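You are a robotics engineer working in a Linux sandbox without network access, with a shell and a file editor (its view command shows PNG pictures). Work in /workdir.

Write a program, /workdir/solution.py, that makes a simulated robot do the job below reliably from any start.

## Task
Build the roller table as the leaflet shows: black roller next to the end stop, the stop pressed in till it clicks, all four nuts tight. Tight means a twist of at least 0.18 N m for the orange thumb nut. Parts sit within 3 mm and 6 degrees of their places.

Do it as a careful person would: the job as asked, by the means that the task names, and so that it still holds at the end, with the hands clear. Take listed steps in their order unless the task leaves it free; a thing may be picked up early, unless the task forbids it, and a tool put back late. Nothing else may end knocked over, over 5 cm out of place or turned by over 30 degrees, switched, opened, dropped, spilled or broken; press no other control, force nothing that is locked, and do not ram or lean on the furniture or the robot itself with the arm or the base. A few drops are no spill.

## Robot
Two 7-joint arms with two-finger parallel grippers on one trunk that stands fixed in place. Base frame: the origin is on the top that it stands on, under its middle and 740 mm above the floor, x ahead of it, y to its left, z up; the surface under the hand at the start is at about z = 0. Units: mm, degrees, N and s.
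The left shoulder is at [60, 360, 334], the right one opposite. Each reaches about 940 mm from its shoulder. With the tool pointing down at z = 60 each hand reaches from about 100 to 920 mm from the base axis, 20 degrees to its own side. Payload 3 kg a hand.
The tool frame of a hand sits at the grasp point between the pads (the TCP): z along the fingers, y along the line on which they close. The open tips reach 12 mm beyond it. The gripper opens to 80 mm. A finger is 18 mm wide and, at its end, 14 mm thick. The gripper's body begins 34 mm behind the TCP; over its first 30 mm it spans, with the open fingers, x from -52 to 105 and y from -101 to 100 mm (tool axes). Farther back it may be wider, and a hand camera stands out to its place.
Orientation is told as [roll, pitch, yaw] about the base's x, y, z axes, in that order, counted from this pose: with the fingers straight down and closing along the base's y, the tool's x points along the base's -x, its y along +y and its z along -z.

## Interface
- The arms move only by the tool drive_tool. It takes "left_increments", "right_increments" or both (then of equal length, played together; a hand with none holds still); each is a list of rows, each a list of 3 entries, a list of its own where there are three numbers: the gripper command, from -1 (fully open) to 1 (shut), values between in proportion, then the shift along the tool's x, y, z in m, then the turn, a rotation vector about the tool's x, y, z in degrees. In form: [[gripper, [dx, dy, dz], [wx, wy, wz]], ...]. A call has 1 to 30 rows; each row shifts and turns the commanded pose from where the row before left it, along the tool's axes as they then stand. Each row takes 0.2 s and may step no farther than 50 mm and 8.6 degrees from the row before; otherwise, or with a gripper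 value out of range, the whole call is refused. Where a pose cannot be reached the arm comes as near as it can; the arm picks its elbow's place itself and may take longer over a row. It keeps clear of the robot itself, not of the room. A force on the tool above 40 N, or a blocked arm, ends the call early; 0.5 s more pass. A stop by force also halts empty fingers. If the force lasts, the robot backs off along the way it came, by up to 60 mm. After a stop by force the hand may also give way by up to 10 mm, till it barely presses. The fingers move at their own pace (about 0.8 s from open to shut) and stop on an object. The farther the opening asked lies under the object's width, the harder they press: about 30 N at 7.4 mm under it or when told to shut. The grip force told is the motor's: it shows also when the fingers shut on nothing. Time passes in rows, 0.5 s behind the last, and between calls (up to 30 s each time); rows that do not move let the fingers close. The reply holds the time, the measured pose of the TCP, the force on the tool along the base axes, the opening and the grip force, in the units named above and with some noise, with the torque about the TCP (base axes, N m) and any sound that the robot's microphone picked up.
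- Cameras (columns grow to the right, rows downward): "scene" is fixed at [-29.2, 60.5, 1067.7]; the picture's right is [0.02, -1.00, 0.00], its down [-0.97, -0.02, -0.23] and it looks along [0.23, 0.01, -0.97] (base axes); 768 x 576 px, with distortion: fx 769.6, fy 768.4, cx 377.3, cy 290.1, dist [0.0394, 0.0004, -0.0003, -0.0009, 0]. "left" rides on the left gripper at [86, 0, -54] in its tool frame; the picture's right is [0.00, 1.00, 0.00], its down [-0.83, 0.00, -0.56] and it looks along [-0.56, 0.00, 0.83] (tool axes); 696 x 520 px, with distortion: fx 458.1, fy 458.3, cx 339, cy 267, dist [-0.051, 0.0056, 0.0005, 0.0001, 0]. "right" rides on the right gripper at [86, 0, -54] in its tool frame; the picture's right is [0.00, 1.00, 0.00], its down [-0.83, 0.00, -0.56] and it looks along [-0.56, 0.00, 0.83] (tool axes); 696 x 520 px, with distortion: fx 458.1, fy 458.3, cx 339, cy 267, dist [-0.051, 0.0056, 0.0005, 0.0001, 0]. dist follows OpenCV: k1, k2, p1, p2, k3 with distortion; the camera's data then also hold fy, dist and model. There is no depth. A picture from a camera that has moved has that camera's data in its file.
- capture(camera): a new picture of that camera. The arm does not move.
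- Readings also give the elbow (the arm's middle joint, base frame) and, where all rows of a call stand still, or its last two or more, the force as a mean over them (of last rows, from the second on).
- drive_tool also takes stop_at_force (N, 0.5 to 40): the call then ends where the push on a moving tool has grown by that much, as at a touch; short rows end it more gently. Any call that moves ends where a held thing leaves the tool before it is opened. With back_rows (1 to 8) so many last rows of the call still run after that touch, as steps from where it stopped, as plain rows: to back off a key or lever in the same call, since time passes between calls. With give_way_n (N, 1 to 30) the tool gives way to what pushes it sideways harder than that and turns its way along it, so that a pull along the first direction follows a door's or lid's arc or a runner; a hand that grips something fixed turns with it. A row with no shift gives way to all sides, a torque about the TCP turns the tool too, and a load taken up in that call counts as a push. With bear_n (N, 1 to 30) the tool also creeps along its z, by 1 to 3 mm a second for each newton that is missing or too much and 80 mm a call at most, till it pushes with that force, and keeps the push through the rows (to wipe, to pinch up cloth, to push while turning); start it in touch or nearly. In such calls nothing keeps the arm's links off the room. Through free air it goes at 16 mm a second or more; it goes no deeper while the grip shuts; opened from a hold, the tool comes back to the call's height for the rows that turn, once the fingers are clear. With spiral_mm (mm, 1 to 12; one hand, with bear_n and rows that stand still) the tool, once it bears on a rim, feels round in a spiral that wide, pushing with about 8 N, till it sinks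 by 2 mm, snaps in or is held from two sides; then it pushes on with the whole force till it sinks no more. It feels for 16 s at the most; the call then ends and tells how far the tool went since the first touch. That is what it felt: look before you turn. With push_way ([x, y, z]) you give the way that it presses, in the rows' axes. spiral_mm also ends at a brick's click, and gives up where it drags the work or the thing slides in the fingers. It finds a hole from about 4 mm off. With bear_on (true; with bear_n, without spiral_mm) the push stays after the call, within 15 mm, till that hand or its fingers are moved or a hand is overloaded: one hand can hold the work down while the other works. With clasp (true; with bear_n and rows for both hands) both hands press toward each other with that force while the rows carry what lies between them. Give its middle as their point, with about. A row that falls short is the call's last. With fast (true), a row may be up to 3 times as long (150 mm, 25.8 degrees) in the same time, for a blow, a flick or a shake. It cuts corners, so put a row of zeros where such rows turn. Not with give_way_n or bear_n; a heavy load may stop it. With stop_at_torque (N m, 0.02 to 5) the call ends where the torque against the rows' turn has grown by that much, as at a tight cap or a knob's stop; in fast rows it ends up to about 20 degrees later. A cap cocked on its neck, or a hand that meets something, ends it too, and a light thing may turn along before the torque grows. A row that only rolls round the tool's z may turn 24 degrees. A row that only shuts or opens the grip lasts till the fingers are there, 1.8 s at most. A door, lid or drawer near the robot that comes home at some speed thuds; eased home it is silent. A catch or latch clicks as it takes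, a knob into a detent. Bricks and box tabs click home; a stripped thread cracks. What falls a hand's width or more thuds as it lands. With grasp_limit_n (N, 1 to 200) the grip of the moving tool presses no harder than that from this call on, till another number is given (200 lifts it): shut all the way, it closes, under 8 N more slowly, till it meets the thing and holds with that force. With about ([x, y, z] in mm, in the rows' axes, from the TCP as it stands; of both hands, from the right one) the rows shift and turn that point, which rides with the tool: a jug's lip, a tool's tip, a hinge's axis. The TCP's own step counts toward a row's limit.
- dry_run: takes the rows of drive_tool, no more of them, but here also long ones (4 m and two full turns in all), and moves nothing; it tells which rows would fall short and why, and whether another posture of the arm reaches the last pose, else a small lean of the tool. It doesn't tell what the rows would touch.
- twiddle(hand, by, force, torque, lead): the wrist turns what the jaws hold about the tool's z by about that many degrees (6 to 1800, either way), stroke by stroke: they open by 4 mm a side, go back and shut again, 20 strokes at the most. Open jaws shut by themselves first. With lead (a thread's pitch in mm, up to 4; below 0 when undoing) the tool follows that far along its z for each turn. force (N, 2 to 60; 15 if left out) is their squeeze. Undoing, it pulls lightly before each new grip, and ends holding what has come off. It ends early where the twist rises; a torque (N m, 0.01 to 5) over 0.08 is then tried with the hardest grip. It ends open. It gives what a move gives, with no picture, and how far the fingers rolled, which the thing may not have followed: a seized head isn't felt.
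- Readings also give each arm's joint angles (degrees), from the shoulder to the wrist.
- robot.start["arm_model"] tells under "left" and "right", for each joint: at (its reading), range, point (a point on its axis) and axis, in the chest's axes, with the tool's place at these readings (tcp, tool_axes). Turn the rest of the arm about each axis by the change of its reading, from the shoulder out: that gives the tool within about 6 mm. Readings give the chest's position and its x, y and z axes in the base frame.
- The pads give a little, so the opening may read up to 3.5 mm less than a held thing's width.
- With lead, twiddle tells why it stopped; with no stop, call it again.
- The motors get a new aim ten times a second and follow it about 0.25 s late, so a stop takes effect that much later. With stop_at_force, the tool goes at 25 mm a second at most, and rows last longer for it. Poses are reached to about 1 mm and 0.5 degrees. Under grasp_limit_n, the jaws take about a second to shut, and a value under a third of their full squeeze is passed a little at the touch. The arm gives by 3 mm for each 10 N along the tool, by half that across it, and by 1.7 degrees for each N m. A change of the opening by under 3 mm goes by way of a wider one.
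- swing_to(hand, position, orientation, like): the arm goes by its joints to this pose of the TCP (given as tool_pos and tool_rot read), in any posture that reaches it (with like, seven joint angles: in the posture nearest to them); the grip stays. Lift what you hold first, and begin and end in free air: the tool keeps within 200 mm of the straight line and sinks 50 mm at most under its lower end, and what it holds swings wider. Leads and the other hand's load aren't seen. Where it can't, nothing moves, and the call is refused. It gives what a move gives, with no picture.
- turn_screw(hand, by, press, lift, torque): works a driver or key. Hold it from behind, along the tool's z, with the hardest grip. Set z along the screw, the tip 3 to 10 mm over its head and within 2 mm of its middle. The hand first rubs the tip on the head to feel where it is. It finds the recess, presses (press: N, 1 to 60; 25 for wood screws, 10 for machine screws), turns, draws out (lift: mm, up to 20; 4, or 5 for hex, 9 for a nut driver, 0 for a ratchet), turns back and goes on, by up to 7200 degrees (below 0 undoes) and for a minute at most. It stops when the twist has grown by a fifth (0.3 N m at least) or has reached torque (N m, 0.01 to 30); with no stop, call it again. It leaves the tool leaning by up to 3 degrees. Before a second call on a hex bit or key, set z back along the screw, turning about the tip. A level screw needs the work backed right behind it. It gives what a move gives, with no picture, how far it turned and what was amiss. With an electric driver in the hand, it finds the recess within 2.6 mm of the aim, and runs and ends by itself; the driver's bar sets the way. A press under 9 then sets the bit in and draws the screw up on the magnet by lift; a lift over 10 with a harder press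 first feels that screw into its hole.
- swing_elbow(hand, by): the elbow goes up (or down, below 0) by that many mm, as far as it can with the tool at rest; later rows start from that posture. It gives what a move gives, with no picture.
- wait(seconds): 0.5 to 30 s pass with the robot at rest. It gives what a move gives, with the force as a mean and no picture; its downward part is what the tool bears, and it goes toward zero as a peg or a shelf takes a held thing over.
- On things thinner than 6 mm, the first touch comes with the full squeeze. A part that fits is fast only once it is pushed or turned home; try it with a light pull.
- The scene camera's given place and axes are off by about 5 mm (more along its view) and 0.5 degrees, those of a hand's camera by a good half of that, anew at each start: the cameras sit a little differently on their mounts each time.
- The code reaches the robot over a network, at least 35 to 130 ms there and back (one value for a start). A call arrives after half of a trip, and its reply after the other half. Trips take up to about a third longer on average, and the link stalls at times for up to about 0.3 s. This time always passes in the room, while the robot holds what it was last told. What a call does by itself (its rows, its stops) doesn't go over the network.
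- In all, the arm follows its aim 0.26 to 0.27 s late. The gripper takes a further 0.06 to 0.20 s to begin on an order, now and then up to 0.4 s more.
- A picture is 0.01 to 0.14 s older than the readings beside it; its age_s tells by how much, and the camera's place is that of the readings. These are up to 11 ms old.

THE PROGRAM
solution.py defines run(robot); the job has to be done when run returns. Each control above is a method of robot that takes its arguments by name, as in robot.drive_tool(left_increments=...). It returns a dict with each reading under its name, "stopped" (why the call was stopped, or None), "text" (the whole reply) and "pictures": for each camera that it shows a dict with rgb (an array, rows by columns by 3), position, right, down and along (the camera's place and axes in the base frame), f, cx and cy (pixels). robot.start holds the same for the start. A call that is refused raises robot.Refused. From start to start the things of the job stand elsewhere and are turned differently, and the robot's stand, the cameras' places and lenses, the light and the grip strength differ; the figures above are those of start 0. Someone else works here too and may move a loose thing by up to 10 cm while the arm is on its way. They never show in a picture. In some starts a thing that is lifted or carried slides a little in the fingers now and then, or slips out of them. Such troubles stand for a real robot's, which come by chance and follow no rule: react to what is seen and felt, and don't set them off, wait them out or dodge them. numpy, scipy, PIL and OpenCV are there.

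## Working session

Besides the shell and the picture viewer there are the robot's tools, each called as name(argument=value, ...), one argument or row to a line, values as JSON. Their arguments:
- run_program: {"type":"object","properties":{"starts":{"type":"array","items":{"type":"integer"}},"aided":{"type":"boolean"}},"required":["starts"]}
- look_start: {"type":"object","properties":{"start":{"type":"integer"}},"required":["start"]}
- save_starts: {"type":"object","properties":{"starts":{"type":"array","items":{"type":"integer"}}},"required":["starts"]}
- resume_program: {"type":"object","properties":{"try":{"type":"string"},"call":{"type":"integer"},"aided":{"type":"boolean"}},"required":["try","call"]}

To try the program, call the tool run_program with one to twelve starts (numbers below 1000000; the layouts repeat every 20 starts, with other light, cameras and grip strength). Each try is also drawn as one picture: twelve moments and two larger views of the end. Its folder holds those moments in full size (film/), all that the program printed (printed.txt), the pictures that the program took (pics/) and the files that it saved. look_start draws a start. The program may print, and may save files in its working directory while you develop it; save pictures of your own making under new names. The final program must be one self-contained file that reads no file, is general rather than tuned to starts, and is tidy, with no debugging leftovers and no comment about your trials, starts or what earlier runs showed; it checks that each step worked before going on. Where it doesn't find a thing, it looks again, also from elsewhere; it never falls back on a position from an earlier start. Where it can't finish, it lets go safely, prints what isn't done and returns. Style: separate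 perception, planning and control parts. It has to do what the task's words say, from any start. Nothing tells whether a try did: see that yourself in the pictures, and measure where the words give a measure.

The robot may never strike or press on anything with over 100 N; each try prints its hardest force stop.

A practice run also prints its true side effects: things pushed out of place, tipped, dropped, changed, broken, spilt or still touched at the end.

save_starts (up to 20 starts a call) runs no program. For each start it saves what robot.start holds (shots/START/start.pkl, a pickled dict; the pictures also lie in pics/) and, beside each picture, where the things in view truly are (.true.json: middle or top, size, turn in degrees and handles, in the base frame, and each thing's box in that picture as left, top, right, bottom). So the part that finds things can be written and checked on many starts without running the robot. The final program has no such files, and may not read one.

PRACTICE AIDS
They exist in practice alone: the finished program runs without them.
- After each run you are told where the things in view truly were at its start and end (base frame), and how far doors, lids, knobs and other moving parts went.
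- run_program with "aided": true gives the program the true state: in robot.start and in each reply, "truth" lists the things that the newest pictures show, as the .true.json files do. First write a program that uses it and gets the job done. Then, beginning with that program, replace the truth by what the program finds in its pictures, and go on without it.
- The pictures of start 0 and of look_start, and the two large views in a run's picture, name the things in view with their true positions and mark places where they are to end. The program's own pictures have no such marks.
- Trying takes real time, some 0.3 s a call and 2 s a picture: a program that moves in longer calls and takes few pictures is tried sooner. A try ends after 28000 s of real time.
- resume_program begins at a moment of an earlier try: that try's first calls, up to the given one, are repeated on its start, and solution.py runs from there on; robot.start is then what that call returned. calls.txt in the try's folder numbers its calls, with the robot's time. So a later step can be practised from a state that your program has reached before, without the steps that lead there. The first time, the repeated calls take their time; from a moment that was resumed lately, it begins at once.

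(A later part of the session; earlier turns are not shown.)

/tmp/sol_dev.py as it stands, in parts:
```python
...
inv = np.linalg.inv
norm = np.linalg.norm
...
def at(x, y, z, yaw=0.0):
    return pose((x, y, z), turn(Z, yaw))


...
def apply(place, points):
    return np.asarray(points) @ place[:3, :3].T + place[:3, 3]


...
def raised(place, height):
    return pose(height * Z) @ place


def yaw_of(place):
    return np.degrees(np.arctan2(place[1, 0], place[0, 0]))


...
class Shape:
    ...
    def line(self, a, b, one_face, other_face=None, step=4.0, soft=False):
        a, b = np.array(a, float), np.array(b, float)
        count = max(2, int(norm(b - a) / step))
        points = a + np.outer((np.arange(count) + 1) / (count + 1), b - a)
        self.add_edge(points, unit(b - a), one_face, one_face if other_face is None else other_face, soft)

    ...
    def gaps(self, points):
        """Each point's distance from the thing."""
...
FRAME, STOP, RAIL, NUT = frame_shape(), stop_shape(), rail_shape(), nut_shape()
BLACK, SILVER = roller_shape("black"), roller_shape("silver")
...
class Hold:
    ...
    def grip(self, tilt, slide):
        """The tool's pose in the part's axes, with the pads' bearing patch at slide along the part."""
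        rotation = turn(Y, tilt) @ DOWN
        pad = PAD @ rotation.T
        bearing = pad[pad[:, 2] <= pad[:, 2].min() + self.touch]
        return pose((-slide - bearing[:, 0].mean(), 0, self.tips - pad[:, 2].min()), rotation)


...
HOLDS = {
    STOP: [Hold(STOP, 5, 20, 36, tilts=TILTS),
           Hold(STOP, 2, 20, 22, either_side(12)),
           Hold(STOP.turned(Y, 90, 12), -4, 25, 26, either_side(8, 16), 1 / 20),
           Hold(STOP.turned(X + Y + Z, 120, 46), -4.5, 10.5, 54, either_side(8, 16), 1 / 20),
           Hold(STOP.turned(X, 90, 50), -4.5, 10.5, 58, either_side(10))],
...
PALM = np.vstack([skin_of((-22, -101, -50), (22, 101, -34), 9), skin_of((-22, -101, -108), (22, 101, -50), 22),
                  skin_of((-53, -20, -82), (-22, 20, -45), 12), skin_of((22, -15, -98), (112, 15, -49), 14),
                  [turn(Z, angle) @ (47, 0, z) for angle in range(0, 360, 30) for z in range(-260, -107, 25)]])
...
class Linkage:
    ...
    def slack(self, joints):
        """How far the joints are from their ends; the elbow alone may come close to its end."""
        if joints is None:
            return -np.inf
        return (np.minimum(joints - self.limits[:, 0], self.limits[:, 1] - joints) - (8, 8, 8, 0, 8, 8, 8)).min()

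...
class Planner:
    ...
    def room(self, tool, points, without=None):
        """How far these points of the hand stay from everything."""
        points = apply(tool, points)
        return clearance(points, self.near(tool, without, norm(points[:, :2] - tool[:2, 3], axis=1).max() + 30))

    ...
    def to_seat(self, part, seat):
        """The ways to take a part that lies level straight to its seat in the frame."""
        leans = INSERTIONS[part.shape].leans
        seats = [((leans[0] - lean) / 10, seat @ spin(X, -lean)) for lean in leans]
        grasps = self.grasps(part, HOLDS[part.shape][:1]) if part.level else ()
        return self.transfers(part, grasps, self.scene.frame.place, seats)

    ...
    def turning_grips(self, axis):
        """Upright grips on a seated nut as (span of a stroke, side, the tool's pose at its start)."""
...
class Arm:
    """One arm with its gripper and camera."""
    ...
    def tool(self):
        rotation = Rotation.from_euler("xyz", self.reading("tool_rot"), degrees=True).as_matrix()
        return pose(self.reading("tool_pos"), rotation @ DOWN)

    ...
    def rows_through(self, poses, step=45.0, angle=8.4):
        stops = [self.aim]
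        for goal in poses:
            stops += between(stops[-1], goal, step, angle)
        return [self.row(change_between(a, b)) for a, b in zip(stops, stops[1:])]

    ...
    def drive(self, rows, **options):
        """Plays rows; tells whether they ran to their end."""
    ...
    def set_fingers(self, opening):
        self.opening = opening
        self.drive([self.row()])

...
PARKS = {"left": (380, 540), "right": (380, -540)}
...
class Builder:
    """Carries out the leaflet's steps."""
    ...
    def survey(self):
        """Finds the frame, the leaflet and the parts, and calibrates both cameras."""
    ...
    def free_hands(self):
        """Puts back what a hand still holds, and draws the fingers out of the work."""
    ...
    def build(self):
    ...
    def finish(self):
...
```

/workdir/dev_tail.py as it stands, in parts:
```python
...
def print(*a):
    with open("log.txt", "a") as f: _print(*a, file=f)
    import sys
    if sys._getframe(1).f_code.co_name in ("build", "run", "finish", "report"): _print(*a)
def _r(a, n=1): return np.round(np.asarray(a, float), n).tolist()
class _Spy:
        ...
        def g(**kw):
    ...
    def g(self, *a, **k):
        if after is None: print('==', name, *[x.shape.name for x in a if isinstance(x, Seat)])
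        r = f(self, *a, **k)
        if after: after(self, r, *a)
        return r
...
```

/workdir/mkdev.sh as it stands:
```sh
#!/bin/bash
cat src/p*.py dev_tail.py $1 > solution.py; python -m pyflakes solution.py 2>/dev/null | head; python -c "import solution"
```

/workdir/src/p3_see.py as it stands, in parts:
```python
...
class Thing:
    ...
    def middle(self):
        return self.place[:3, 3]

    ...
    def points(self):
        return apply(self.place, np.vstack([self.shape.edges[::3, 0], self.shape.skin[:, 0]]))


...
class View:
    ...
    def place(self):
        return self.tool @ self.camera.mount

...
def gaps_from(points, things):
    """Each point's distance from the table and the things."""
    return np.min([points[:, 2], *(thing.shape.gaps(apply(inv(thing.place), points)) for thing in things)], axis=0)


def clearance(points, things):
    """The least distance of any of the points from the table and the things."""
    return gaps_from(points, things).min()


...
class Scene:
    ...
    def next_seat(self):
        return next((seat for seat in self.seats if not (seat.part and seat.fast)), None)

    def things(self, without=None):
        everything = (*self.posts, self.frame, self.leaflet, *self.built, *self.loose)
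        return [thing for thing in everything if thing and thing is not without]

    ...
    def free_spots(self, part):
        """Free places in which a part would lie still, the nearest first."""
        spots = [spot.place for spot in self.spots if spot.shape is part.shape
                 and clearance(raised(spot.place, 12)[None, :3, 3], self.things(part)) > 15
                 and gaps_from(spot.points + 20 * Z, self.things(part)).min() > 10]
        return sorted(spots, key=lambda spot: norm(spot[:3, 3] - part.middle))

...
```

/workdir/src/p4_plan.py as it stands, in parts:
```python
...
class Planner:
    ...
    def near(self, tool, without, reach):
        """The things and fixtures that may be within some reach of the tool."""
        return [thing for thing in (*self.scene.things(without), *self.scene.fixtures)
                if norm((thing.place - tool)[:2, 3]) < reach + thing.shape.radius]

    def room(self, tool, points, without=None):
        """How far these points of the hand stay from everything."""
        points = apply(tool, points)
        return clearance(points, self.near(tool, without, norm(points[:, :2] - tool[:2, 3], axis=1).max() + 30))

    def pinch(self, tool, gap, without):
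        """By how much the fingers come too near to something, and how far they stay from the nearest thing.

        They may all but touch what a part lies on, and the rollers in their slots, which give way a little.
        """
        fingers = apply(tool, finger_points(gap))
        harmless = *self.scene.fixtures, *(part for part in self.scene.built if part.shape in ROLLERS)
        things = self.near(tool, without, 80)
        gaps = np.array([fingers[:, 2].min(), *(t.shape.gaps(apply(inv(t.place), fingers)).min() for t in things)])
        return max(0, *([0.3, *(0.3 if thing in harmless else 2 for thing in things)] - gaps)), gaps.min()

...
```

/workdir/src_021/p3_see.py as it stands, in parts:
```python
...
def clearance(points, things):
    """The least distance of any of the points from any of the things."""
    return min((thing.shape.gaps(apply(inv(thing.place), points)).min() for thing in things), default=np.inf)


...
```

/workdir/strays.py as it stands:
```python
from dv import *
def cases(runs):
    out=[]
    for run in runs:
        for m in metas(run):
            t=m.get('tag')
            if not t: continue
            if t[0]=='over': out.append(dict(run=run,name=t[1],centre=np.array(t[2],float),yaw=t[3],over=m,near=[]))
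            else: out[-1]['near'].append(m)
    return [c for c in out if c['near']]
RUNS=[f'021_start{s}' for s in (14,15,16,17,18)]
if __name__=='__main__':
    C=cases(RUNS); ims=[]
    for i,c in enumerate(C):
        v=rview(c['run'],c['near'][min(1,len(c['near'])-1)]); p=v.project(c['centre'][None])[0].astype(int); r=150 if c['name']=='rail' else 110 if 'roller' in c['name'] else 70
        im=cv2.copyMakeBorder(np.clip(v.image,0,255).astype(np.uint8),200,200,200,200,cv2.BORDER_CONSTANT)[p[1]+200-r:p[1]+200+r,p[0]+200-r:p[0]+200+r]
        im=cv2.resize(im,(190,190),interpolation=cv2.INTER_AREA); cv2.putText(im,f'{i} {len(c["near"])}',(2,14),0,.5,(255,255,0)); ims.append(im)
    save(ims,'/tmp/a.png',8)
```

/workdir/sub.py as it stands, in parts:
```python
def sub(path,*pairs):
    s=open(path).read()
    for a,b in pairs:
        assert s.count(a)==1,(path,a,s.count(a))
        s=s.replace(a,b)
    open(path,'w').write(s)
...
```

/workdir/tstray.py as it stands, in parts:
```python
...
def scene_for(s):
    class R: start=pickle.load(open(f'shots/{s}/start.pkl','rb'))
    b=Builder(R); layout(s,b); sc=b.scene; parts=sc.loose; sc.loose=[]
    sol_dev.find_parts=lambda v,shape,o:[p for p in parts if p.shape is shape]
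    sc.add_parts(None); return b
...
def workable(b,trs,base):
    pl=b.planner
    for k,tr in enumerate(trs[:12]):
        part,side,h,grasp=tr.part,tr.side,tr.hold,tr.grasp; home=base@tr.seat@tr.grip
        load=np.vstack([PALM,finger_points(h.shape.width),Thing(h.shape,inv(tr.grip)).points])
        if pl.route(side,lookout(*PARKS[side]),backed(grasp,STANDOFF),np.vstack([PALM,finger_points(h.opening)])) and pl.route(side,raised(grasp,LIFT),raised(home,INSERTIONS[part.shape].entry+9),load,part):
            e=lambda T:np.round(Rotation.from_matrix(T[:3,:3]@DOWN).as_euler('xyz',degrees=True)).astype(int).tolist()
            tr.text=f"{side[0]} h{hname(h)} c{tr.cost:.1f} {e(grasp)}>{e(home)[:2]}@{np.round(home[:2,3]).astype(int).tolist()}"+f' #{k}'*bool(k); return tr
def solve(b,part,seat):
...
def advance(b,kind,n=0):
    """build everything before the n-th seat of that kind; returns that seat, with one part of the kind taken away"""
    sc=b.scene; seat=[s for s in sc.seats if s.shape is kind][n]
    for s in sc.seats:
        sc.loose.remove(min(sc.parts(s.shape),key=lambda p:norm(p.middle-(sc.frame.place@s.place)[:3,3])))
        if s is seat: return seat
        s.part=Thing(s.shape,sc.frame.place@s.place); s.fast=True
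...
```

```bash
cd /workdir && cat > tall.py <<'E'
"""offline: plan the whole job on the true layouts"""
from tstray import *
for s in map(int,sys.argv[1:]):
    b=scene_for(s); sc,pl=b.scene,b.planner; out=[]; t0=time.time()
    for S in sc.seats:
        parts=sorted(sc.parts(S.shape),key=lambda p:norm(p.middle-(sc.frame.place@S.place)[:3,3]))
        tr=next(filter(None,(workable(b,pl.to_seat(p,S.place),sc.frame.place) for p in parts)),None); n=0
        for p in parts if not tr else ():
            o,tr=solve(b,p,S); n=len(o)-1
            if tr: break
        out.append(S.shape.name[:3]+'~'*n+(f"{tr.side[0].upper()}{tr.cost:.1f}" if tr else 'FAIL'))
        sc.loose.remove(tr.part if tr else parts[0]); S.part=Thing(S.shape,sc.frame.place@S.place)
    print(s,round(time.time()-t0),' '.join(out),flush=True)
E
export OMP_NUM_THREADS=1; (timeout 570 python tall.py 0 2 4 6 8 10 12 14 16 18 > /tmp/s0.txt 2>&1 & sleep 3; timeout 570 python tall.py 1 3 5 7 9 11 13 15 17 19 > /tmp/s1.txt 2>&1; wait); sort -n /tmp/s0.txt /tmp/s1.txt
```

```text
0 35 endR2.5 blaR3.9 silL0.2 silL8.9 silL8.0 silL5.5 silL2.1 raiL1.7 raiR0.9 nut~R1.0 nut~R1.0 nut~R1.0 nut~R1.0
1 37 endR2.5 blaR3.9 silL1.6 silL7.7 silL6.3 silL4.1 silL2.6 raiL1.2 raiR0.9 nut~R0.9 nut~R0.9 nut~R0.9 nut~R0.9
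2 37 endR2.6 blaR3.9 silR3.6 silL9.9 silL9.0 silL7.6 silL5.7 raiL2.1 raiR1.0 nut~R1.0 nut~R1.0 nut~R1.0 nut~R1.0
3 37 endR2.5 blaR3.9 silR3.6 silL9.5 silL8.7 silL7.4 silL4.9 raiL2.1 raiR1.0 nut~R1.0 nut~R1.0 nut~R1.0 nut~R1.0
4 35 endR2.1 blaR3.1 silL11.8 silL9.6 silL8.4 silL4.8 silL2.8 raiL1.7 raiR0.9 nut~R1.0 nut~R1.0 nut~R1.0 nut~R1.0
5 38 endR2.1 blaR3.2 silL3.5 silL9.4 silL7.1 silL5.7 silL4.5 raiL1.6 raiR0.9 nut~R1.0 nut~R0.8 nut~R1.0 nut~R0.8
6 34 endR2.5 blaR3.9 silL0.0 silL6.6 silL6.4 silL3.7 silL1.6 raiL7.5 raiR0.9 nut~R0.9 nut~R3.2 nut~R0.9 nut~R0.9
7 35 endR2.6 blaR4.0 silL8.2 silL10.1 silL9.6 silL7.3 silL2.7 raiL2.2 raiR1.0 nut~R1.0 nut~R1.0 nut~R1.0 nut~R1.0
8 37 endR2.6 blaR4.0 silR4.1 silL9.0 silL8.7 silL6.3 silL1.9 raiR1.0 raiL3.5 nut~R0.9 nut~L0.3 nut~R0.9 nut~R0.9
9 33 endR2.6 blaR4.0 silL0.7 silL6.8 silL5.9 silL5.9 silL5.0 raiL1.4 raiR3.0 nut~R0.9 nut~R0.9 nut~R0.9 nut~R0.9
10 35 endR2.5 blaR3.9 silR6.0 silL13.5 silL8.9 silL5.9 silL3.8 raiL2.2 raiR0.9 nut~R0.9 nut~R0.9 nut~R0.9 nut~R0.9
11 35 endR2.6 blaR4.0 silL1.3 silL7.9 silL7.4 silL4.6 silL1.4 raiR1.0 raiL2.4 nut~R1.0 nut~R1.0 nut~R1.0 nut~R1.0
12 37 endR2.5 blaR3.9 silL0.4 silL7.8 silL8.1 silL6.6 silL3.8 raiL2.2 raiR1.0 nut~R1.0 nut~R1.0 nut~R1.0 nut~R1.0
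13 36 endR2.5 blaR3.9 silL0.2 silL9.5 silL8.5 silL5.9 silL2.6 raiL1.8 raiR0.9 nut~R0.9 nut~R0.9 nut~R0.9 nut~R0.9
14 37 endR2.5 blaR3.9 silL0.4 silL8.9 silL6.8 silL9.9 silL3.7 raiL1.9 raiR0.9 nut~R1.0 nut~R1.0 nut~R1.0 nut~R1.0
15 38 endR2.5 blaR3.9 silR4.1 silL10.2 silL7.3 silL6.0 silL4.5 raiL1.7 raiR0.9 nut~R0.9 nut~R0.9 nut~R0.9 nut~R0.9
16 36 endR2.6 blaR3.9 silR2.1 silL9.3 silL9.1 silL6.6 silL1.8 raiR1.0 raiL3.4 nut~R1.0 nut~R1.0 nut~R1.0 nut~R1.0
17 29 endR2.6 blaR4.0 silR5.2 silL8.7 silL7.8 silL4.8 silL2.2 raiL1.5 raiR1.0 nut~R1.0 nut~R1.0 nutFAIL nut~R1.0
18 38 endR2.3 blaR3.6 silL3.2 silL8.2 silL6.8 silL4.5 silL3.0 raiL1.4 raiR0.9 nut~R0.9 nut~R0.9 nut~R0.9 nut~R0.9
19 36 endR2.6 blaR3.9 silL0.5 silL10.1 silL7.0 silL4.5 silL4.0 raiL1.6 raiR1.0 nut~R1.0 nut~R1.0 nut~R1.0 nut~R1.0
```

```bash
cd /workdir && cat > /tmp/d17.py <<'E'
from tstray import *
for s in (17,10,6):
  b=scene_for(s); sc,pl=b.scene,b.planner; S=advance(b,NUT,2); print(s,np.round(sc.frame.middle),round(yaw_of(sc.frame.place)),np.round(sc.leaflet.middle),round(yaw_of(sc.leaflet.place)),np.round((sc.frame.place@S.place)[:3,3]))
  axis=(sc.frame.place@S.place)[:3,3]
  for side in PARKS:
    print(side,[ (h,round(float(pl.room(t:=at(*axis,h)@HOLDS[NUT][0].grip(0,0),PALM))),round(float(pl.linkages[side].slack(pl.linkages[side].solve(t))))) for h in range(-180,180,20)])
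  print(sorted({(g[0],g[1]) for g in pl.turning_grips(axis)}))
E
cp /tmp/d17.py d17.py; python d17.py; rm d17.py
```

```text
17 [275. 146.   0.] -99 [456. 146.   0.] -98 [219.  74.  72.]
left [(-180, 31, 6), (-160, 31, 6), (-140, 31, 6), (-120, 32, 6), (-100, 34, 6), (-80, 34, 6), (-60, 39, 6), (-40, 40, 6), (-20, 33, 6), (0, 31, 6), (20, 31, 6), (40, 31, 6), (60, 32, -10), (80, 34, -18), (100, 34, 2), (120, 39, 6), (140, 40, 6), (160, 33, 6)]
right [(-180, 31, 30), (-160, 31, 30), (-140, 31, 30), (-120, 32, 30), (-100, 34, 11), (-80, 34, -9), (-60, 39, -19), (-40, 40, 1), (-20, 33, 21), (0, 31, 30), (20, 31, 30), (40, 31, 30), (60, 32, 30), (80, 34, 30), (100, 34, 30), (120, 39, 30), (140, 40, 30), (160, 33, 30)]
[(150.0, 'right'), (153.0, 'left'), (300, 'right'), (306, 'left')]
10 [259. 153.   0.] -93 [418. 205.   0.] -86 [211.  76.  72.]
left [(-180, 31, 5), (-160, 31, 5), (-140, 31, 5), (-120, 31, 5), (-100, 34, 5), (-80, 34, 5), (-60, 36, 5), (-40, 41, 5), (-20, 34, 5), (0, 31, 5), (20, 31, 5), (40, 31, 5), (60, 31, -11), (80, 34, -17), (100, 34, 3), (120, 36, 5), (140, 41, 5), (160, 34, 5)]
right [(-180, 31, 30), (-160, 31, 30), (-140, 31, 30), (-120, 31, 30), (-100, 34, 12), (-80, 34, -8), (-60, 36, -20), (-40, 41, 0), (-20, 34, 20), (0, 31, 30), (20, 31, 30), (40, 31, 30), (60, 31, 30), (80, 34, 30), (100, 34, 30), (120, 36, 30), (140, 41, 30), (160, 34, 30)]
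[(150.0, 'left'), (150.0, 'right'), (300, 'left'), (300, 'right')]
6 [311. 156.   0.] -94 [406.  83.   0.] -89 [261.  80.  72.]
left [(-180, 31, 9), (-160, 31, 9), (-140, 31, 9), (-120, 31, 9), (-100, 34, 9), (-80, 34, 9), (-60, 36, 9), (-40, 41, 9), (-20, 34, 9), (0, 31, 9), (20, 31, 9), (40, 31, 9), (60, 31, -3), (80, 34, -23), (100, 34, -5), (120, 36, 9), (140, 41, 9), (160, 34, 9)]
right [(-180, 31, 34), (-160, 31, 34), (-140, 31, 34), (-120, 31, 26), (-100, 34, 6), (-80, 34, -14), (-60, 36, -14), (-40, 41, 6), (-20, 34, 26), (0, 31, 34), (20, 31, 34), (40, 31, 34), (60, 31, 34), (80, 34, 34), (100, 34, 34), (120, 36, 34), (140, 41, 34), (160, 34, 34)]
[(153.0, 'left'), (153.0, 'right'), (306, 'left'), (306, 'right')]
```

```bash
cd /workdir && cat > d17.py <<'E'
from tstray import *
b=scene_for(17); sc,pl=b.scene,b.planner
for k,S in enumerate(sc.seats):
    parts=sorted(sc.parts(S.shape),key=lambda p:norm(p.middle-(sc.frame.place@S.place)[:3,3]))
    if k>=9:
        print([np.round(p.middle) for p in parts]); o,tr=solve(b,parts[0],S) if parts else (0,0); print(o)
    sc.loose.remove(parts[0]); S.part=Thing(S.shape,sc.frame.place@S.place)
E
python d17.py; rm d17.py
```

```text
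[array([ 261., -231.,   18.]), array([ 205., -231.,   18.]), array([ 205., -286.,   18.]), array([ 205., -286.,   18.])]
['r h1 c3.9 [0, 25, 0]>[0, 25]@[331, -176]', 'DIRECT r h0 c1.0 [0, 0, -150]>[0, 0]@[306, 60]']
[array([ 205., -231.,   18.]), array([ 205., -286.,   18.]), array([ 205., -286.,   18.])]
['r h1 c5.2 [0, 35, 30]>[0, 35]@[331, -175]', 'DIRECT r h0 c1.0 [0, 0, -150]>[0, 0]@[331, 218]']
[array([ 205., -286.,   18.]), array([ 205., -286.,   18.])]
['FAIL']
[array([ 205., -286.,   18.])]
['r h1 c6.7 [0, 40, 30]>[0, 40]@[331, -175]', 'DIRECT r h0 c1.0 [0, 0, -150]>[0, 0]@[244, 232]']
```

```bash
cd /workdir && cat > x6.py <<'E'

# ---- practice harness: lets parts fall while they are carried
DROP = {STOP: 1, BLACK: 1, SILVER: 0.6, RAIL: 1, NUT: 0.9}; SKIP_TIGHTEN = True
_follow = Arm.follow; _S = dict(armed=False, rng=None, done=set())
def _follow2(self, poses, step=45.0, **o):
    if self.load and _S['armed'] and len(poses) > 5:
        _S['armed'] = False; rng = _S['rng']
        rows = self.rows_through(poses, step); k = int(np.clip(rng.uniform(0.15, 0.85) * len(rows), 2, len(rows) - 2))
        self.opening = self.load.shape.width + 8
        self.drive(rows[:k] + self.rows_through(poses, step)[k:k + 2]); self.set_fingers(0)
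        print('DROP', self.load.shape.name, k, len(rows), _r(self.tool[:3, 3], 0)); _print('DROP', self.load.shape.name, _r(self.tool[:3, 3], 0))
        poses = [self.aim]
    return _follow(self, poses, step, **o)
Arm.follow = _follow2
_bi = Builder.build_in
def _bi2(self, seat):
    if _S['rng'] is None: _S['rng'] = np.random.default_rng(int(abs(self.scene.frame.middle[0] * 1000)))
    if id(seat) not in _S['done']:
        _S['done'].add(id(seat)); _S['armed'] = _S['rng'].random() < DROP[seat.shape]
    _bi(self, seat)
    if seat.shape is NUT and SKIP_TIGHTEN: seat.fast = True
Builder.build_in = _bi2
def run(robot):
    b = Builder(robot); b.survey(); b.survey = lambda: None
    for _ in range(6):
        try: b.build(); break
        except Mishap as m:
            seat = b.scene.next_seat(); print('SKIP', seat.shape.name, m)
            seat.part = Thing(seat.shape, b.scene.frame.place @ seat.place); seat.fast = True
            try: b.free_hands()
            except Mishap: pass
    b.finish(); print('end')
TRIES = 3
E
cat > sm3.py <<'E'
"""short story of a run with drops"""
import sys,re
for d in sys.argv[1:]:
    print('#####',d); line=''; n=0
    for l in open(f'runs/{d}/log.txt'):
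        l=l.rstrip(); m=re.match(r'#(\d+)',l)
        if m: n=m.group(1)
        z=lambda s:s.replace(', ',',').replace('.0,',',').replace('.0]',']').replace(' roller','')
        if l.startswith('== build_in'):
            k=l[12:]
            if not line or 'done' in st or 'SKIP' in line: print(line); line=f'{n} {k[:6]}:'
            st=''
        elif l.startswith('   fit check_seat'): st='done'
        elif l.startswith('   plan') and 'None' not in l:
            t=eval(l[8:l.rindex(')')+1]); line+=z(f' {t[1][0].upper()}{t[8]}c{t[2]:.0f}{t[9]}').replace('(','<').replace(')','>')
        elif l.startswith('   plan None') and not l.endswith(' 0'): line+=' (none workable)'
        elif l.startswith('   stray'): line+=z(f' [{n} stray '+l.split('->')[1].strip()+']')
        elif l.startswith('== topple'): line+=' topple'
        elif l.startswith('== insert'): line+=' INS'
        elif l.startswith('== press_in'): line+=' PRESS'
        elif l.startswith('DROP'): line+=f' DROP'
        elif re.match('[a-zA-Z]',l) and not ('slipped' in l and line.endswith('DROP')): line+=f' !{n} '+l.split(': ')[-1].replace('the ','')
    print(line)
E
./mkdev.sh x6.py
```

```text
(no output)
```

run_program(
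  starts=[14,15],
)

```text
start 14: the program crashed; ended at 35 s after 15 calls; force stops 0; side effects: none; picture: runs/022_start14/film.png
truly, at the start (base frame, mm): roller table frame middle [278.0, 133.0, 36.0], turned -86.0 degrees; silver roller middle [259.0, 546.0, 21.0], turned -91.0 degrees; silver roller middle [258.0, 482.0, 21.0], turned -91.0 degrees; silver roller middle [257.0, 418.0, 21.0], turned -91.0 degrees; silver roller middle [257.0, 354.0, 21.0], turned -91.0 degrees; silver roller middle [230.0, -76.0, 21.0], turned -90.0 degrees; black brake roller middle [230.0, -136.0, 21.0], turned -90.0 degrees; purple guide rail middle [324.0, 449.0, 14.0], turned -91.0 degrees; purple guide rail middle [329.0, -176.0, 14.0], turned -90.0 degrees; orange thumb nut middle [205.0, -231.0, 16.0], turned -90.0 degrees; orange thumb nut middle [205.0, -286.0, 16.0], turned -90.0 degrees; orange thumb nut middle [261.0, -231.0, 16.0], turned -90.0 degrees; orange thumb nut middle [261.0, -286.0, 16.0], turned -90.0 degrees; pink end stop middle [233.0, -182.0, 33.0], turned -90.0 degrees; leaflet middle [513.0, 247.0, 133.0], turned -98.0 degrees; second window handle middle [779.0, -393.0, 607.0], turned to 0.0 degrees (shut 0.0, open 90.0)
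truly, at the end (base frame, mm): roller table frame middle [278.0, 133.0, 36.0], turned -86.0 degrees; silver roller middle [259.0, 546.0, 21.0], turned -91.0 degrees; silver roller middle [258.0, 482.0, 21.0], turned -91.0 degrees; silver roller middle [257.0, 418.0, 21.0], turned -91.0 degrees; silver roller middle [257.0, 354.0, 21.0], turned -91.0 degrees; silver roller middle [230.0, -76.0, 21.0], turned -90.0 degrees; black brake roller middle [230.0, -136.0, 21.0], turned -90.0 degrees; purple guide rail middle [324.0, 449.0, 14.0], turned -91.0 degrees; purple guide rail middle [329.0, -176.0, 14.0], turned -90.0 degrees; orange thumb nut middle [205.0, -231.0, 16.0], turned -90.0 degrees; orange thumb nut middle [205.0, -286.0, 16.0], turned -90.0 degrees; orange thumb nut middle [261.0, -231.0, 16.0], turned -90.0 degrees; orange thumb nut middle [261.0, -286.0, 16.0], turned -90.0 degrees; pink end stop middle [233.0, -182.0, 33.0], turned -90.0 degrees; leaflet middle [513.0, 247.0, 133.0], turned -98.0 degrees; green cloth middle [458.0, -706.0, 15.0]
truly, parts that move: second window handle turns from 0 (shut) to 90 (open) degrees: 0 at the start, 0 to 0 on the way, 0 at the end
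Traceback (most recent call last):
  File "solution.py", line 1993, in run
    b = Builder(robot); b.survey(); b.survey = lambda: None
                        ~~~~~~~~^^
  File "solution.py", line 1957, in g
    r = f(self, *a, **k)
  File "solution.py", line 1549, in survey
    views = [view for side in self.arms for view in self.get_bearings(side)]
                                                    ~~~~~~~~~~~~~~~~~^^^^^^
  File "solution.py", line 1579, in get_bearings
    raise Mishap(f"the {side} camera did not find the frame and the leaflet")
<run_path>.Mishap: the left camera did not find the frame and the leaflet

start 15: the program crashed; ended at 35 s after 15 calls; force stops 0; side effects: none; picture: runs/022_start15/film.png
truly, at the start (base frame, mm): roller table frame middle [256.0, 130.0, 36.0], turned -88.0 degrees; silver roller middle [290.0, 552.0, 21.0], turned -96.0 degrees; silver roller middle [283.0, 488.0, 21.0], turned -96.0 degrees; silver roller middle [276.0, 425.0, 21.0], turned -96.0 degrees; silver roller middle [269.0, 361.0, 21.0], turned -96.0 degrees; silver roller middle [230.0, -76.0, 21.0], turned -90.0 degrees; black brake roller middle [230.0, -136.0, 21.0], turned -90.0 degrees; purple guide rail middle [345.0, 449.0, 14.0], turned -96.0 degrees; purple guide rail middle [329.0, -176.0, 14.0], turned -90.0 degrees; orange thumb nut middle [205.0, -231.0, 16.0], turned -90.0 degrees; orange thumb nut middle [261.0, -231.0, 16.0], turned -90.0 degrees; orange thumb nut middle [261.0, -286.0, 16.0], turned -90.0 degrees; pink end stop middle [233.0, -182.0, 33.0], turned -90.0 degrees; leaflet middle [551.0, 137.0, 133.0], turned -101.0 degrees; left parts board of the roller table middle [280.0, 456.0, 8.0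], turned -96.0 degrees
truly, at the end (base frame, mm): roller table frame middle [256.0, 130.0, 36.0], turned -88.0 degrees; silver roller middle [290.0, 552.0, 21.0], turned -96.0 degrees; silver roller middle [283.0, 488.0, 21.0], turned -96.0 degrees; silver roller middle [276.0, 425.0, 21.0], turned -96.0 degrees; silver roller middle [269.0, 361.0, 21.0], turned -96.0 degrees; silver roller middle [230.0, -76.0, 21.0], turned -90.0 degrees; black brake roller middle [230.0, -136.0, 21.0], turned -90.0 degrees; purple guide rail middle [345.0, 449.0, 14.0], turned -96.0 degrees; purple guide rail middle [329.0, -176.0, 14.0], turned -90.0 degrees; orange thumb nut middle [205.0, -231.0, 16.0], turned -90.0 degrees; orange thumb nut middle [205.0, -286.0, 16.0], turned -90.0 degrees; orange thumb nut middle [261.0, -231.0, 16.0], turned -90.0 degrees; orange thumb nut middle [261.0, -286.0, 16.0], turned -90.0 degrees; pink end stop middle [233.0, -182.0, 33.0], turned -90.0 degrees; leaflet middle [551.0, 137.0, 133.0], turned -101.0 degrees; green cloth middle [458.0, -706.0, 15.0]
Traceback (most recent call last):
  File "solution.py", line 1993, in run
    b = Builder(robot); b.survey(); b.survey = lambda: None
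                        ~~~~~~~~^^
  File "solution.py", line 1957, in g
    r = f(self, *a, **k)
  File "solution.py", line 1549, in survey
    views = [view for side in self.arms for view in self.get_bearings(side)]
                                                    ~~~~~~~~~~~~~~~~~^^^^^^
  File "solution.py", line 1579, in get_bearings
    raise Mishap(f"the {side} camera did not find the frame and the leaflet")
<run_path>.Mishap: the left camera did not find the frame and the leaflet
```

```bash
cd /workdir && python - <<'E'
from sub import *
sub('src/p3_see.py',
('''    """The least distance of any of the points from the table and the things."""
    return gaps_from(points, things).min()
''','''    """The least distance of any of the points from any of the things."""
    return min((thing.shape.gaps(apply(inv(thing.place), points)).min() for thing in things), default=np.inf)
'''),
('''        spots = [spot.place for spot in self.spots if spot.shape is part.shape
                 and clearance(raised(spot.place, 12)[None, :3, 3], self.things(part)) > 15
                 and gaps_from(spot.points + 20 * Z, self.things(part)).min() > 10]
''','''        spots = [spot.place for spot in self.spots
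                 if spot.shape is part.shape and clearance(spot.points, self.things(part)) > 10]
'''))
sub('src/p4_plan.py',
('''        return clearance(points, self.near(tool, without, norm(points[:, :2] - tool[:2, 3], axis=1).max() + 30))
''','''        reach = norm(points[:, :2] - tool[:2, 3], axis=1).max() + 30
        return gaps_from(points, self.near(tool, without, reach)).min()
'''),
('''*(t.shape.gaps(apply(inv(t.place), fingers)).min() for t in things)])''','''*(clearance(fingers, [thing]) for thing in things)])'''))
E
./mkdev.sh x6.py
```

```text
(no output)
```

run_program(
  starts=[14,15],
)

```text
start 14: the program ran to its end; ended at 607 s after 280 calls; force stops 0; side effects: outfeed roller4 on the floor; picture: runs/023_start14/film.png
truly, at the start (base frame, mm): roller table frame middle [278.0, 133.0, 36.0], turned -86.0 degrees; silver roller middle [259.0, 546.0, 21.0], turned -91.0 degrees; silver roller middle [258.0, 482.0, 21.0], turned -91.0 degrees; silver roller middle [257.0, 418.0, 21.0], turned -91.0 degrees; silver roller middle [257.0, 354.0, 21.0], turned -91.0 degrees; silver roller middle [230.0, -76.0, 21.0], turned -90.0 degrees; black brake roller middle [230.0, -136.0, 21.0], turned -90.0 degrees; purple guide rail middle [324.0, 449.0, 14.0], turned -91.0 degrees; purple guide rail middle [329.0, -176.0, 14.0], turned -90.0 degrees; orange thumb nut middle [205.0, -231.0, 16.0], turned -90.0 degrees; orange thumb nut middle [205.0, -286.0, 16.0], turned -90.0 degrees; orange thumb nut middle [261.0, -231.0, 16.0], turned -90.0 degrees; orange thumb nut middle [261.0, -286.0, 16.0], turned -90.0 degrees; pink end stop middle [233.0, -182.0, 33.0], turned -90.0 degrees; leaflet middle [513.0, 247.0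, 133.0], turned -98.0 degrees; second window handle middle [779.0, -393.0, 607.0], turned to 0.0 degrees (shut 0.0, open 90.0)
truly, at the end (base frame, mm): roller table frame middle [278.0, 133.0, 36.0], turned -86.0 degrees; silver roller middle [259.0, 546.0, 21.0], turned -91.0 degrees; silver roller middle [258.0, 482.0, 21.0], turned -91.0 degrees; silver roller middle [257.0, 418.0, 21.0], turned -91.0 degrees; silver roller middle [257.0, 354.0, 21.0], turned -91.0 degrees; silver roller middle [-186.0, 224.0, -727.0], turned -76.0 degrees; black brake roller middle [283.0, 47.0, 41.0], turned 94.0 degrees; purple guide rail middle [324.0, 449.0, 14.0], turned -91.0 degrees; purple guide rail middle [329.0, -177.0, 14.0], turned -90.0 degrees; orange thumb nut middle [205.0, -232.0, 16.0], turned -90.0 degrees; orange thumb nut middle [205.0, -287.0, 16.0], turned -90.0 degrees; orange thumb nut middle [261.0, -232.0, 16.0], turned -90.0 degrees; orange thumb nut middle [261.0, -287.0, 16.0], turned -90.0 degrees; pink end stop middle [287.0, 5.0, 55.0], turned -86.0 degrees; left parts board of the roller table middle [258.0, 450.0, 8.0], turned -91.0 degrees; leaflet middle [513.0, 247.0, 133.0], turned -98.0 degrees
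truly, parts that move: second window handle turns from 0 (shut) to 90 (open) degrees: 0 at the start, 0 to 0 on the way, 0 at the end
DROP end stop [280.0, -57.0, 99.0]
end stop: the end stop slipped out of the fingers
DROP black roller [266.0, -38.0, 123.0]
black roller: the black roller slipped out of the fingers
DROP silver roller [266.0, 23.0, 122.0]
silver roller: the silver roller slipped out of the fingers
silver roller: the robot refused a move: it found no way there; nothing moved
silver roller: the robot refused a move: it found no way there; nothing moved
SKIP silver roller the robot refused a move: it found no way there; nothing moved
silver roller: the robot refused a move: it found no way there; nothing moved
silver roller: the robot refused a move: it found no way there; nothing moved
silver roller: the robot refused a move: it found no way there; nothing moved
SKIP silver roller the robot refused a move: it found no way there; nothing moved
silver roller: the robot refused a move: it found no way there; nothing moved
silver roller: the robot refused a move: it found no way there; nothing moved
silver roller: the robot refused a move: it found no way there; nothing moved
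SKIP silver roller the robot refused a move: it found no way there; nothing moved
silver roller: the robot refused a move: it found no way there; nothing moved
silver roller: the robot refused a move: it found no way there; nothing moved
silver roller: the robot refused a move: it found no way there; nothing moved
SKIP silver roller the robot refused a move: it found no way there; nothing moved
silver roller: the robot refused a move: it found no way there; nothing moved
silver roller: the robot refused a move: it found no way there; nothing moved
silver roller: the robot refused a move: it found no way there; nothing moved
SKIP silver roller the robot refused a move: it found no way there; nothing moved
rail: the robot refused a move: it found no way there; nothing moved
rail: the robot refused a move: it found no way there; nothing moved
rail: the robot refused a move: it found no way there; nothing moved
SKIP rail the robot refused a move: it found no way there; nothing moved
Could not draw back: the robot refused a move: it found no way there; nothing moved
end

start 15: the program ran to its end; ended at 1739 s after 723 calls; force stops 1, the hardest at 40 N; side effects: none; picture: runs/023_start15/film.png
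truly, at the start (base frame, mm): roller table frame middle [256.0, 130.0, 36.0], turned -88.0 degrees; silver roller middle [290.0, 552.0, 21.0], turned -96.0 degrees; silver roller middle [283.0, 488.0, 21.0], turned -96.0 degrees; silver roller middle [276.0, 425.0, 21.0], turned -96.0 degrees; silver roller middle [269.0, 361.0, 21.0], turned -96.0 degrees; silver roller middle [230.0, -76.0, 21.0], turned -90.0 degrees; black brake roller middle [230.0, -136.0, 21.0], turned -90.0 degrees; purple guide rail middle [345.0, 449.0, 14.0], turned -96.0 degrees; purple guide rail middle [329.0, -176.0, 14.0], turned -90.0 degrees; orange thumb nut middle [205.0, -231.0, 16.0], turned -90.0 degrees; orange thumb nut middle [261.0, -231.0, 16.0], turned -90.0 degrees; orange thumb nut middle [261.0, -286.0, 16.0], turned -90.0 degrees; pink end stop middle [233.0, -182.0, 33.0], turned -90.0 degrees; leaflet middle [551.0, 137.0, 133.0], turned -101.0 degrees; left parts board of the roller table middle [280.0, 456.0, 8.0], turned -96.0 degrees
truly, at the end (base frame, mm): roller table frame middle [252.0, 130.0, 36.0], turned -87.0 degrees; silver roller middle [291.0, 552.0, 21.0], turned -96.0 degrees; silver roller middle [247.0, 204.0, 41.0], turned -87.0 degrees; silver roller middle [251.0, 164.0, 41.0], turned -87.0 degrees; silver roller middle [244.0, 253.0, 27.0], turned 45.0 degrees; silver roller middle [254.0, 84.0, 41.0], turned -87.0 degrees; black brake roller middle [256.0, 44.0, 41.0], turned 93.0 degrees; purple guide rail middle [295.0, 146.0, 56.0], turned -87.0 degrees; purple guide rail middle [207.0, 142.0, 56.0], turned -87.0 degrees; orange thumb nut middle [291.0, 226.0, 75.0], turned 157.0 degrees; orange thumb nut middle [211.0, 62.0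, 75.0], turned 165.0 degrees; orange thumb nut middle [299.0, 66.0, 75.0], turned 167.0 degrees; orange thumb nut middle [203.0, 221.0, 75.0], turned 180.0 degrees; pink end stop middle [258.0, 2.0, 55.0], turned -87.0 degrees; left parts board of the roller table middle [280.0, 457.0, 8.0], turned -96.0 degrees; green cloth middle [458.0, -706.0, 15.0]
DROP end stop [253.0, -124.0, 94.0]
end stop: the end stop slipped out of the fingers
DROP black roller [275.0, -13.0, 120.0]
black roller: the black roller slipped out of the fingers
DROP silver roller [309.0, 191.0, 118.0]
silver roller: the silver roller slipped out of the fingers
silver roller: the left hand was stopped on its way
silver roller: the left hand was stopped on its way
SKIP silver roller the left hand was stopped on its way
DROP silver roller [312.0, 389.0, 118.0]
silver roller: the silver roller slipped out of the fingers
silver roller: the silver roller does not go in
silver roller: the silver roller does not go in
silver roller: the silver roller does not go in
silver roller: the silver roller does not go in
SKIP silver roller the silver roller does not go in
DROP rail [367.0, 286.0, 116.0]
rail: the rail slipped out of the fingers
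DROP rail [337.0, -149.0, 114.0]
rail: the rail slipped out of the fingers
DROP nut [298.0, -182.0, 64.0]
nut: the nut slipped out of the fingers
DROP nut [332.0, -173.0, 50.0]
nut: the nut slipped out of the fingers
DROP nut [332.0, -174.0, 50.0]
nut: the nut slipped out of the fingers
end
```

```bash
cd /workdir && python sm3.py 023_start14 023_start15 && grep -n -B12 -m1 "REFUSED" runs/023_start14/log.txt | cut -c1-220 | sed 's/, /,/g'
```

```text
##### 023_start14

29 end st: R<12,5>c2[-0,25,0] INS DROP [56 stray ([262.9,-113.4,33],[-0,0,1],2) 4] L<12,5>c0[0,0,2] INS
72 black : R<25,-4.5>c4[0,10,0] INS DROP [95 stray ([255.4,-26.2,12.2],[0,0,1],4) 4] L<66,5.2>c8[0,24,-86] [118 stray ([230.6,-135.9,20.7],[-0,0,1],0) 4] R<25,-4.5>c6[-12,10,-2] INS PRESS
148 silver: L<25,-4.5>c0[-0,-0,0] INS DROP [164 stray None 2] [170 stray None 3] [180 stray None 4] [191 stray None 3] [205 stray None 3] [215 stray None 3] [223 stray None 4] [233 stray None 3] [246 stray None 3] [252 stray None 3] !263 it found no way there; nothing moved !264 it found no way there; nothing moved !264 it found no way there; nothing moved !265 it found no way there; nothing moved !266 it found no way there; nothing moved !267 it found no way there; nothing moved !267 it found no way there; nothing moved !268 it found no way there; nothing moved !269 it found no way there; nothing moved !270 it found no way there; nothing moved !270 it found no way there; nothing moved !271 it found no way there; nothing moved !272 it found no way there; nothing moved !273 it found no way there; nothing moved !273 it found no way there; nothing moved !274 it found no way there; nothing moved !275 it found no way there; nothing moved !276 it found no way there; nothing moved !276 it found no way there; nothing moved !277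 it found no way there; nothing moved !278 it found no way there; nothing moved !279 it found no way there; nothing moved !279 it found no way there; nothing moved !280 it found no way there; nothing moved !280 end
##### 023_start15

28 end st: R<12,5>c2[-0,25,1] INS DROP [50 stray ([243.2,-160.1,33],[0,-0,1],-180) 4] R<12,5>c2[0,20,0] INS
68 black : R<25,-4.5>c6[-0,15,180] INS DROP [89 stray ([275.8,-26.8,12.2],[-0,-0,1],1) 4] L<66,5.2>c10[-0,12,-89] [110 stray ([230.3,-135.9,21.5],[-0,0,1],0) 4] R<25,-4.5>c6[-12,10,-2] INS PRESS
133 silver: R<25,-4.5>c4[0,15,-180] INS
148 silver: L<25,-4.5>c10[-0,20,-6] INS DROP [167 stray None 3] [176 stray None 2] [189 stray None 2] [197 stray None 4] [213 stray ([289.1,243.9,61.2],[-0.19,-0,0.98],-178) 4] L<25,-3.5>c12[0,21,2] !217 left hand was stopped on its way [225 stray None 2] [231 stray None 3] [247 stray ([289.2,244,61.2],[0.18,0,0.98],2) 4] L<25,-3.5>c12[0,22,2] !251 left hand was stopped on its way !251 SKIP silver roller left hand was stopped on its way
253 silver: L<25,-4.5>c7[-0,20,-6] INS
267 silver: L<25,-4.5>c6[-0,20,-6] INS DROP [284 stray ([297.7,420.8,22.5],[-0.04,-0,1],172) 3] L<25,-4.5>c6[0,23,-8] INS !314 silver roller does not go in [329 stray ([298.6,420.7,22.6],[-0.03,-0,1],172) 3] L<25,-4.5>c6[0,23,-8] INS
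353 silver: L<25,-4.5>c5[0,30,-6] INS !382 silver roller does not go in [398 stray ([291,551.9,21.6],[0,-0,1],174) 4] L<25,-4.5>c4[0,30,-6] INS !425 silver roller does not go in [441 stray ([291.7,552.4,21.6],[0.01,-0,1],174) 4] L<25,-4.5>c4[0,30,-6] INS !468 silver roller does not go in !468 SKIP silver roller silver roller does not go in
474 rail: L<18,-3.5>c2[-0,20,84] INS DROP [494 stray ([373.2,324.8,6],[0,-0.01,1],88) 4] L<18,-3.5>c3[-0,25,88] INS
510 rail: R<18,-3.5>c1[0,10,90] INS DROP [534 stray ([335.1,-175.1,14],[0,-0.01,1],90) 4] R<18,-3.5>c1[-1,10,90] INS
548 nut: R<25.5,-7.5>c4[0,25,-0] R<25.5,-7.5>c1[0,0,60] INS
575 nut: R<25.5,-7.5>c5[0,35,48] DROP [601 stray ([253.2,-202.1,18.8],[0.08,0,1],118) 4] R<25.5,-7.5>c4[3,29,-30] [624 stray ([328.6,-175.1,17.7],[0.04,0,1],160) 4] R<25.5,-7.5>c1[0,-2,160] INS
639 nut: R<25.5,-7.5>c7[0,40,44] DROP [663 stray ([319.2,-187.2,17.4],[-0.05,-0,1],-23) 4] R<25.5,-7.5>c1[0,-3,157] INS
680 nut: R<25.5,-7.5>c5[0,30,14] DROP [703 stray ([321.8,-195.1,17.5],[0.04,0,1],167) 4] R<25.5,-7.5>c2[0,-2,167] INS !723 end
382-#253 586.0 drive l13  [380.3,540.3,340.7] [-0.1,34.2,-0.1] F [-0.4,0.2,-0.3] T 0.01 gap 79.7 q [4.0,128.0,-20.0]  
383-#254 591.3 drive r23  [350.9,126.5,339.2] [0.1,34.3,0.0] F [0.5,0.1,0.1] T 0.04 gap 80.0 q [23.0,97.0,49.0]  
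384-#255 592.3 drive r2  [350.9,131.5,340.5] [0.2,34.3,0.1] F [0.5,-0.8,0.4] T 0.0 gap 80.0 q [23.0,96.0,50.0]  
385-#256 look
386-   fit track_frame frame [0.07,0.18,-0.0,0.0,-0.0,0.03] 0.87 551
387-   fit refit silver roller [-1.48,1.12,-0.0,0.0,0.0,-0.02] 0.99 129
388-   fit refit silver roller [-1.28,1.51,-0.0,-0.0,0.0,-0.02] 1.0 129
389-== inspect
390-#257 597.4 drive r10  [265.2,266.5,163.0] [0.0,34.0,0.1] F [-1.2,-0.1,-0.1] T -0.03 gap 80.0 q [25.0,88.0,58.0]  
391-#258 598.4 drive r2  [265.9,263.4,164.4] [0.0,34.0,0.1] F [-0.8,0.0,0.2] T 0.02 gap 80.0 q [25.0,89.0,58.0]  
392-#259 look
393-#260 600.7 drive r6  [222.4,262.9,171.4] [-0.1,14.8,-0.2] F [0.2,-0.3,-0.4] T -0.02 gap 80.0 q [32.0,101.0,75.0]  
394:#261 swing_to REFUSED it found no way there; nothing moved
```

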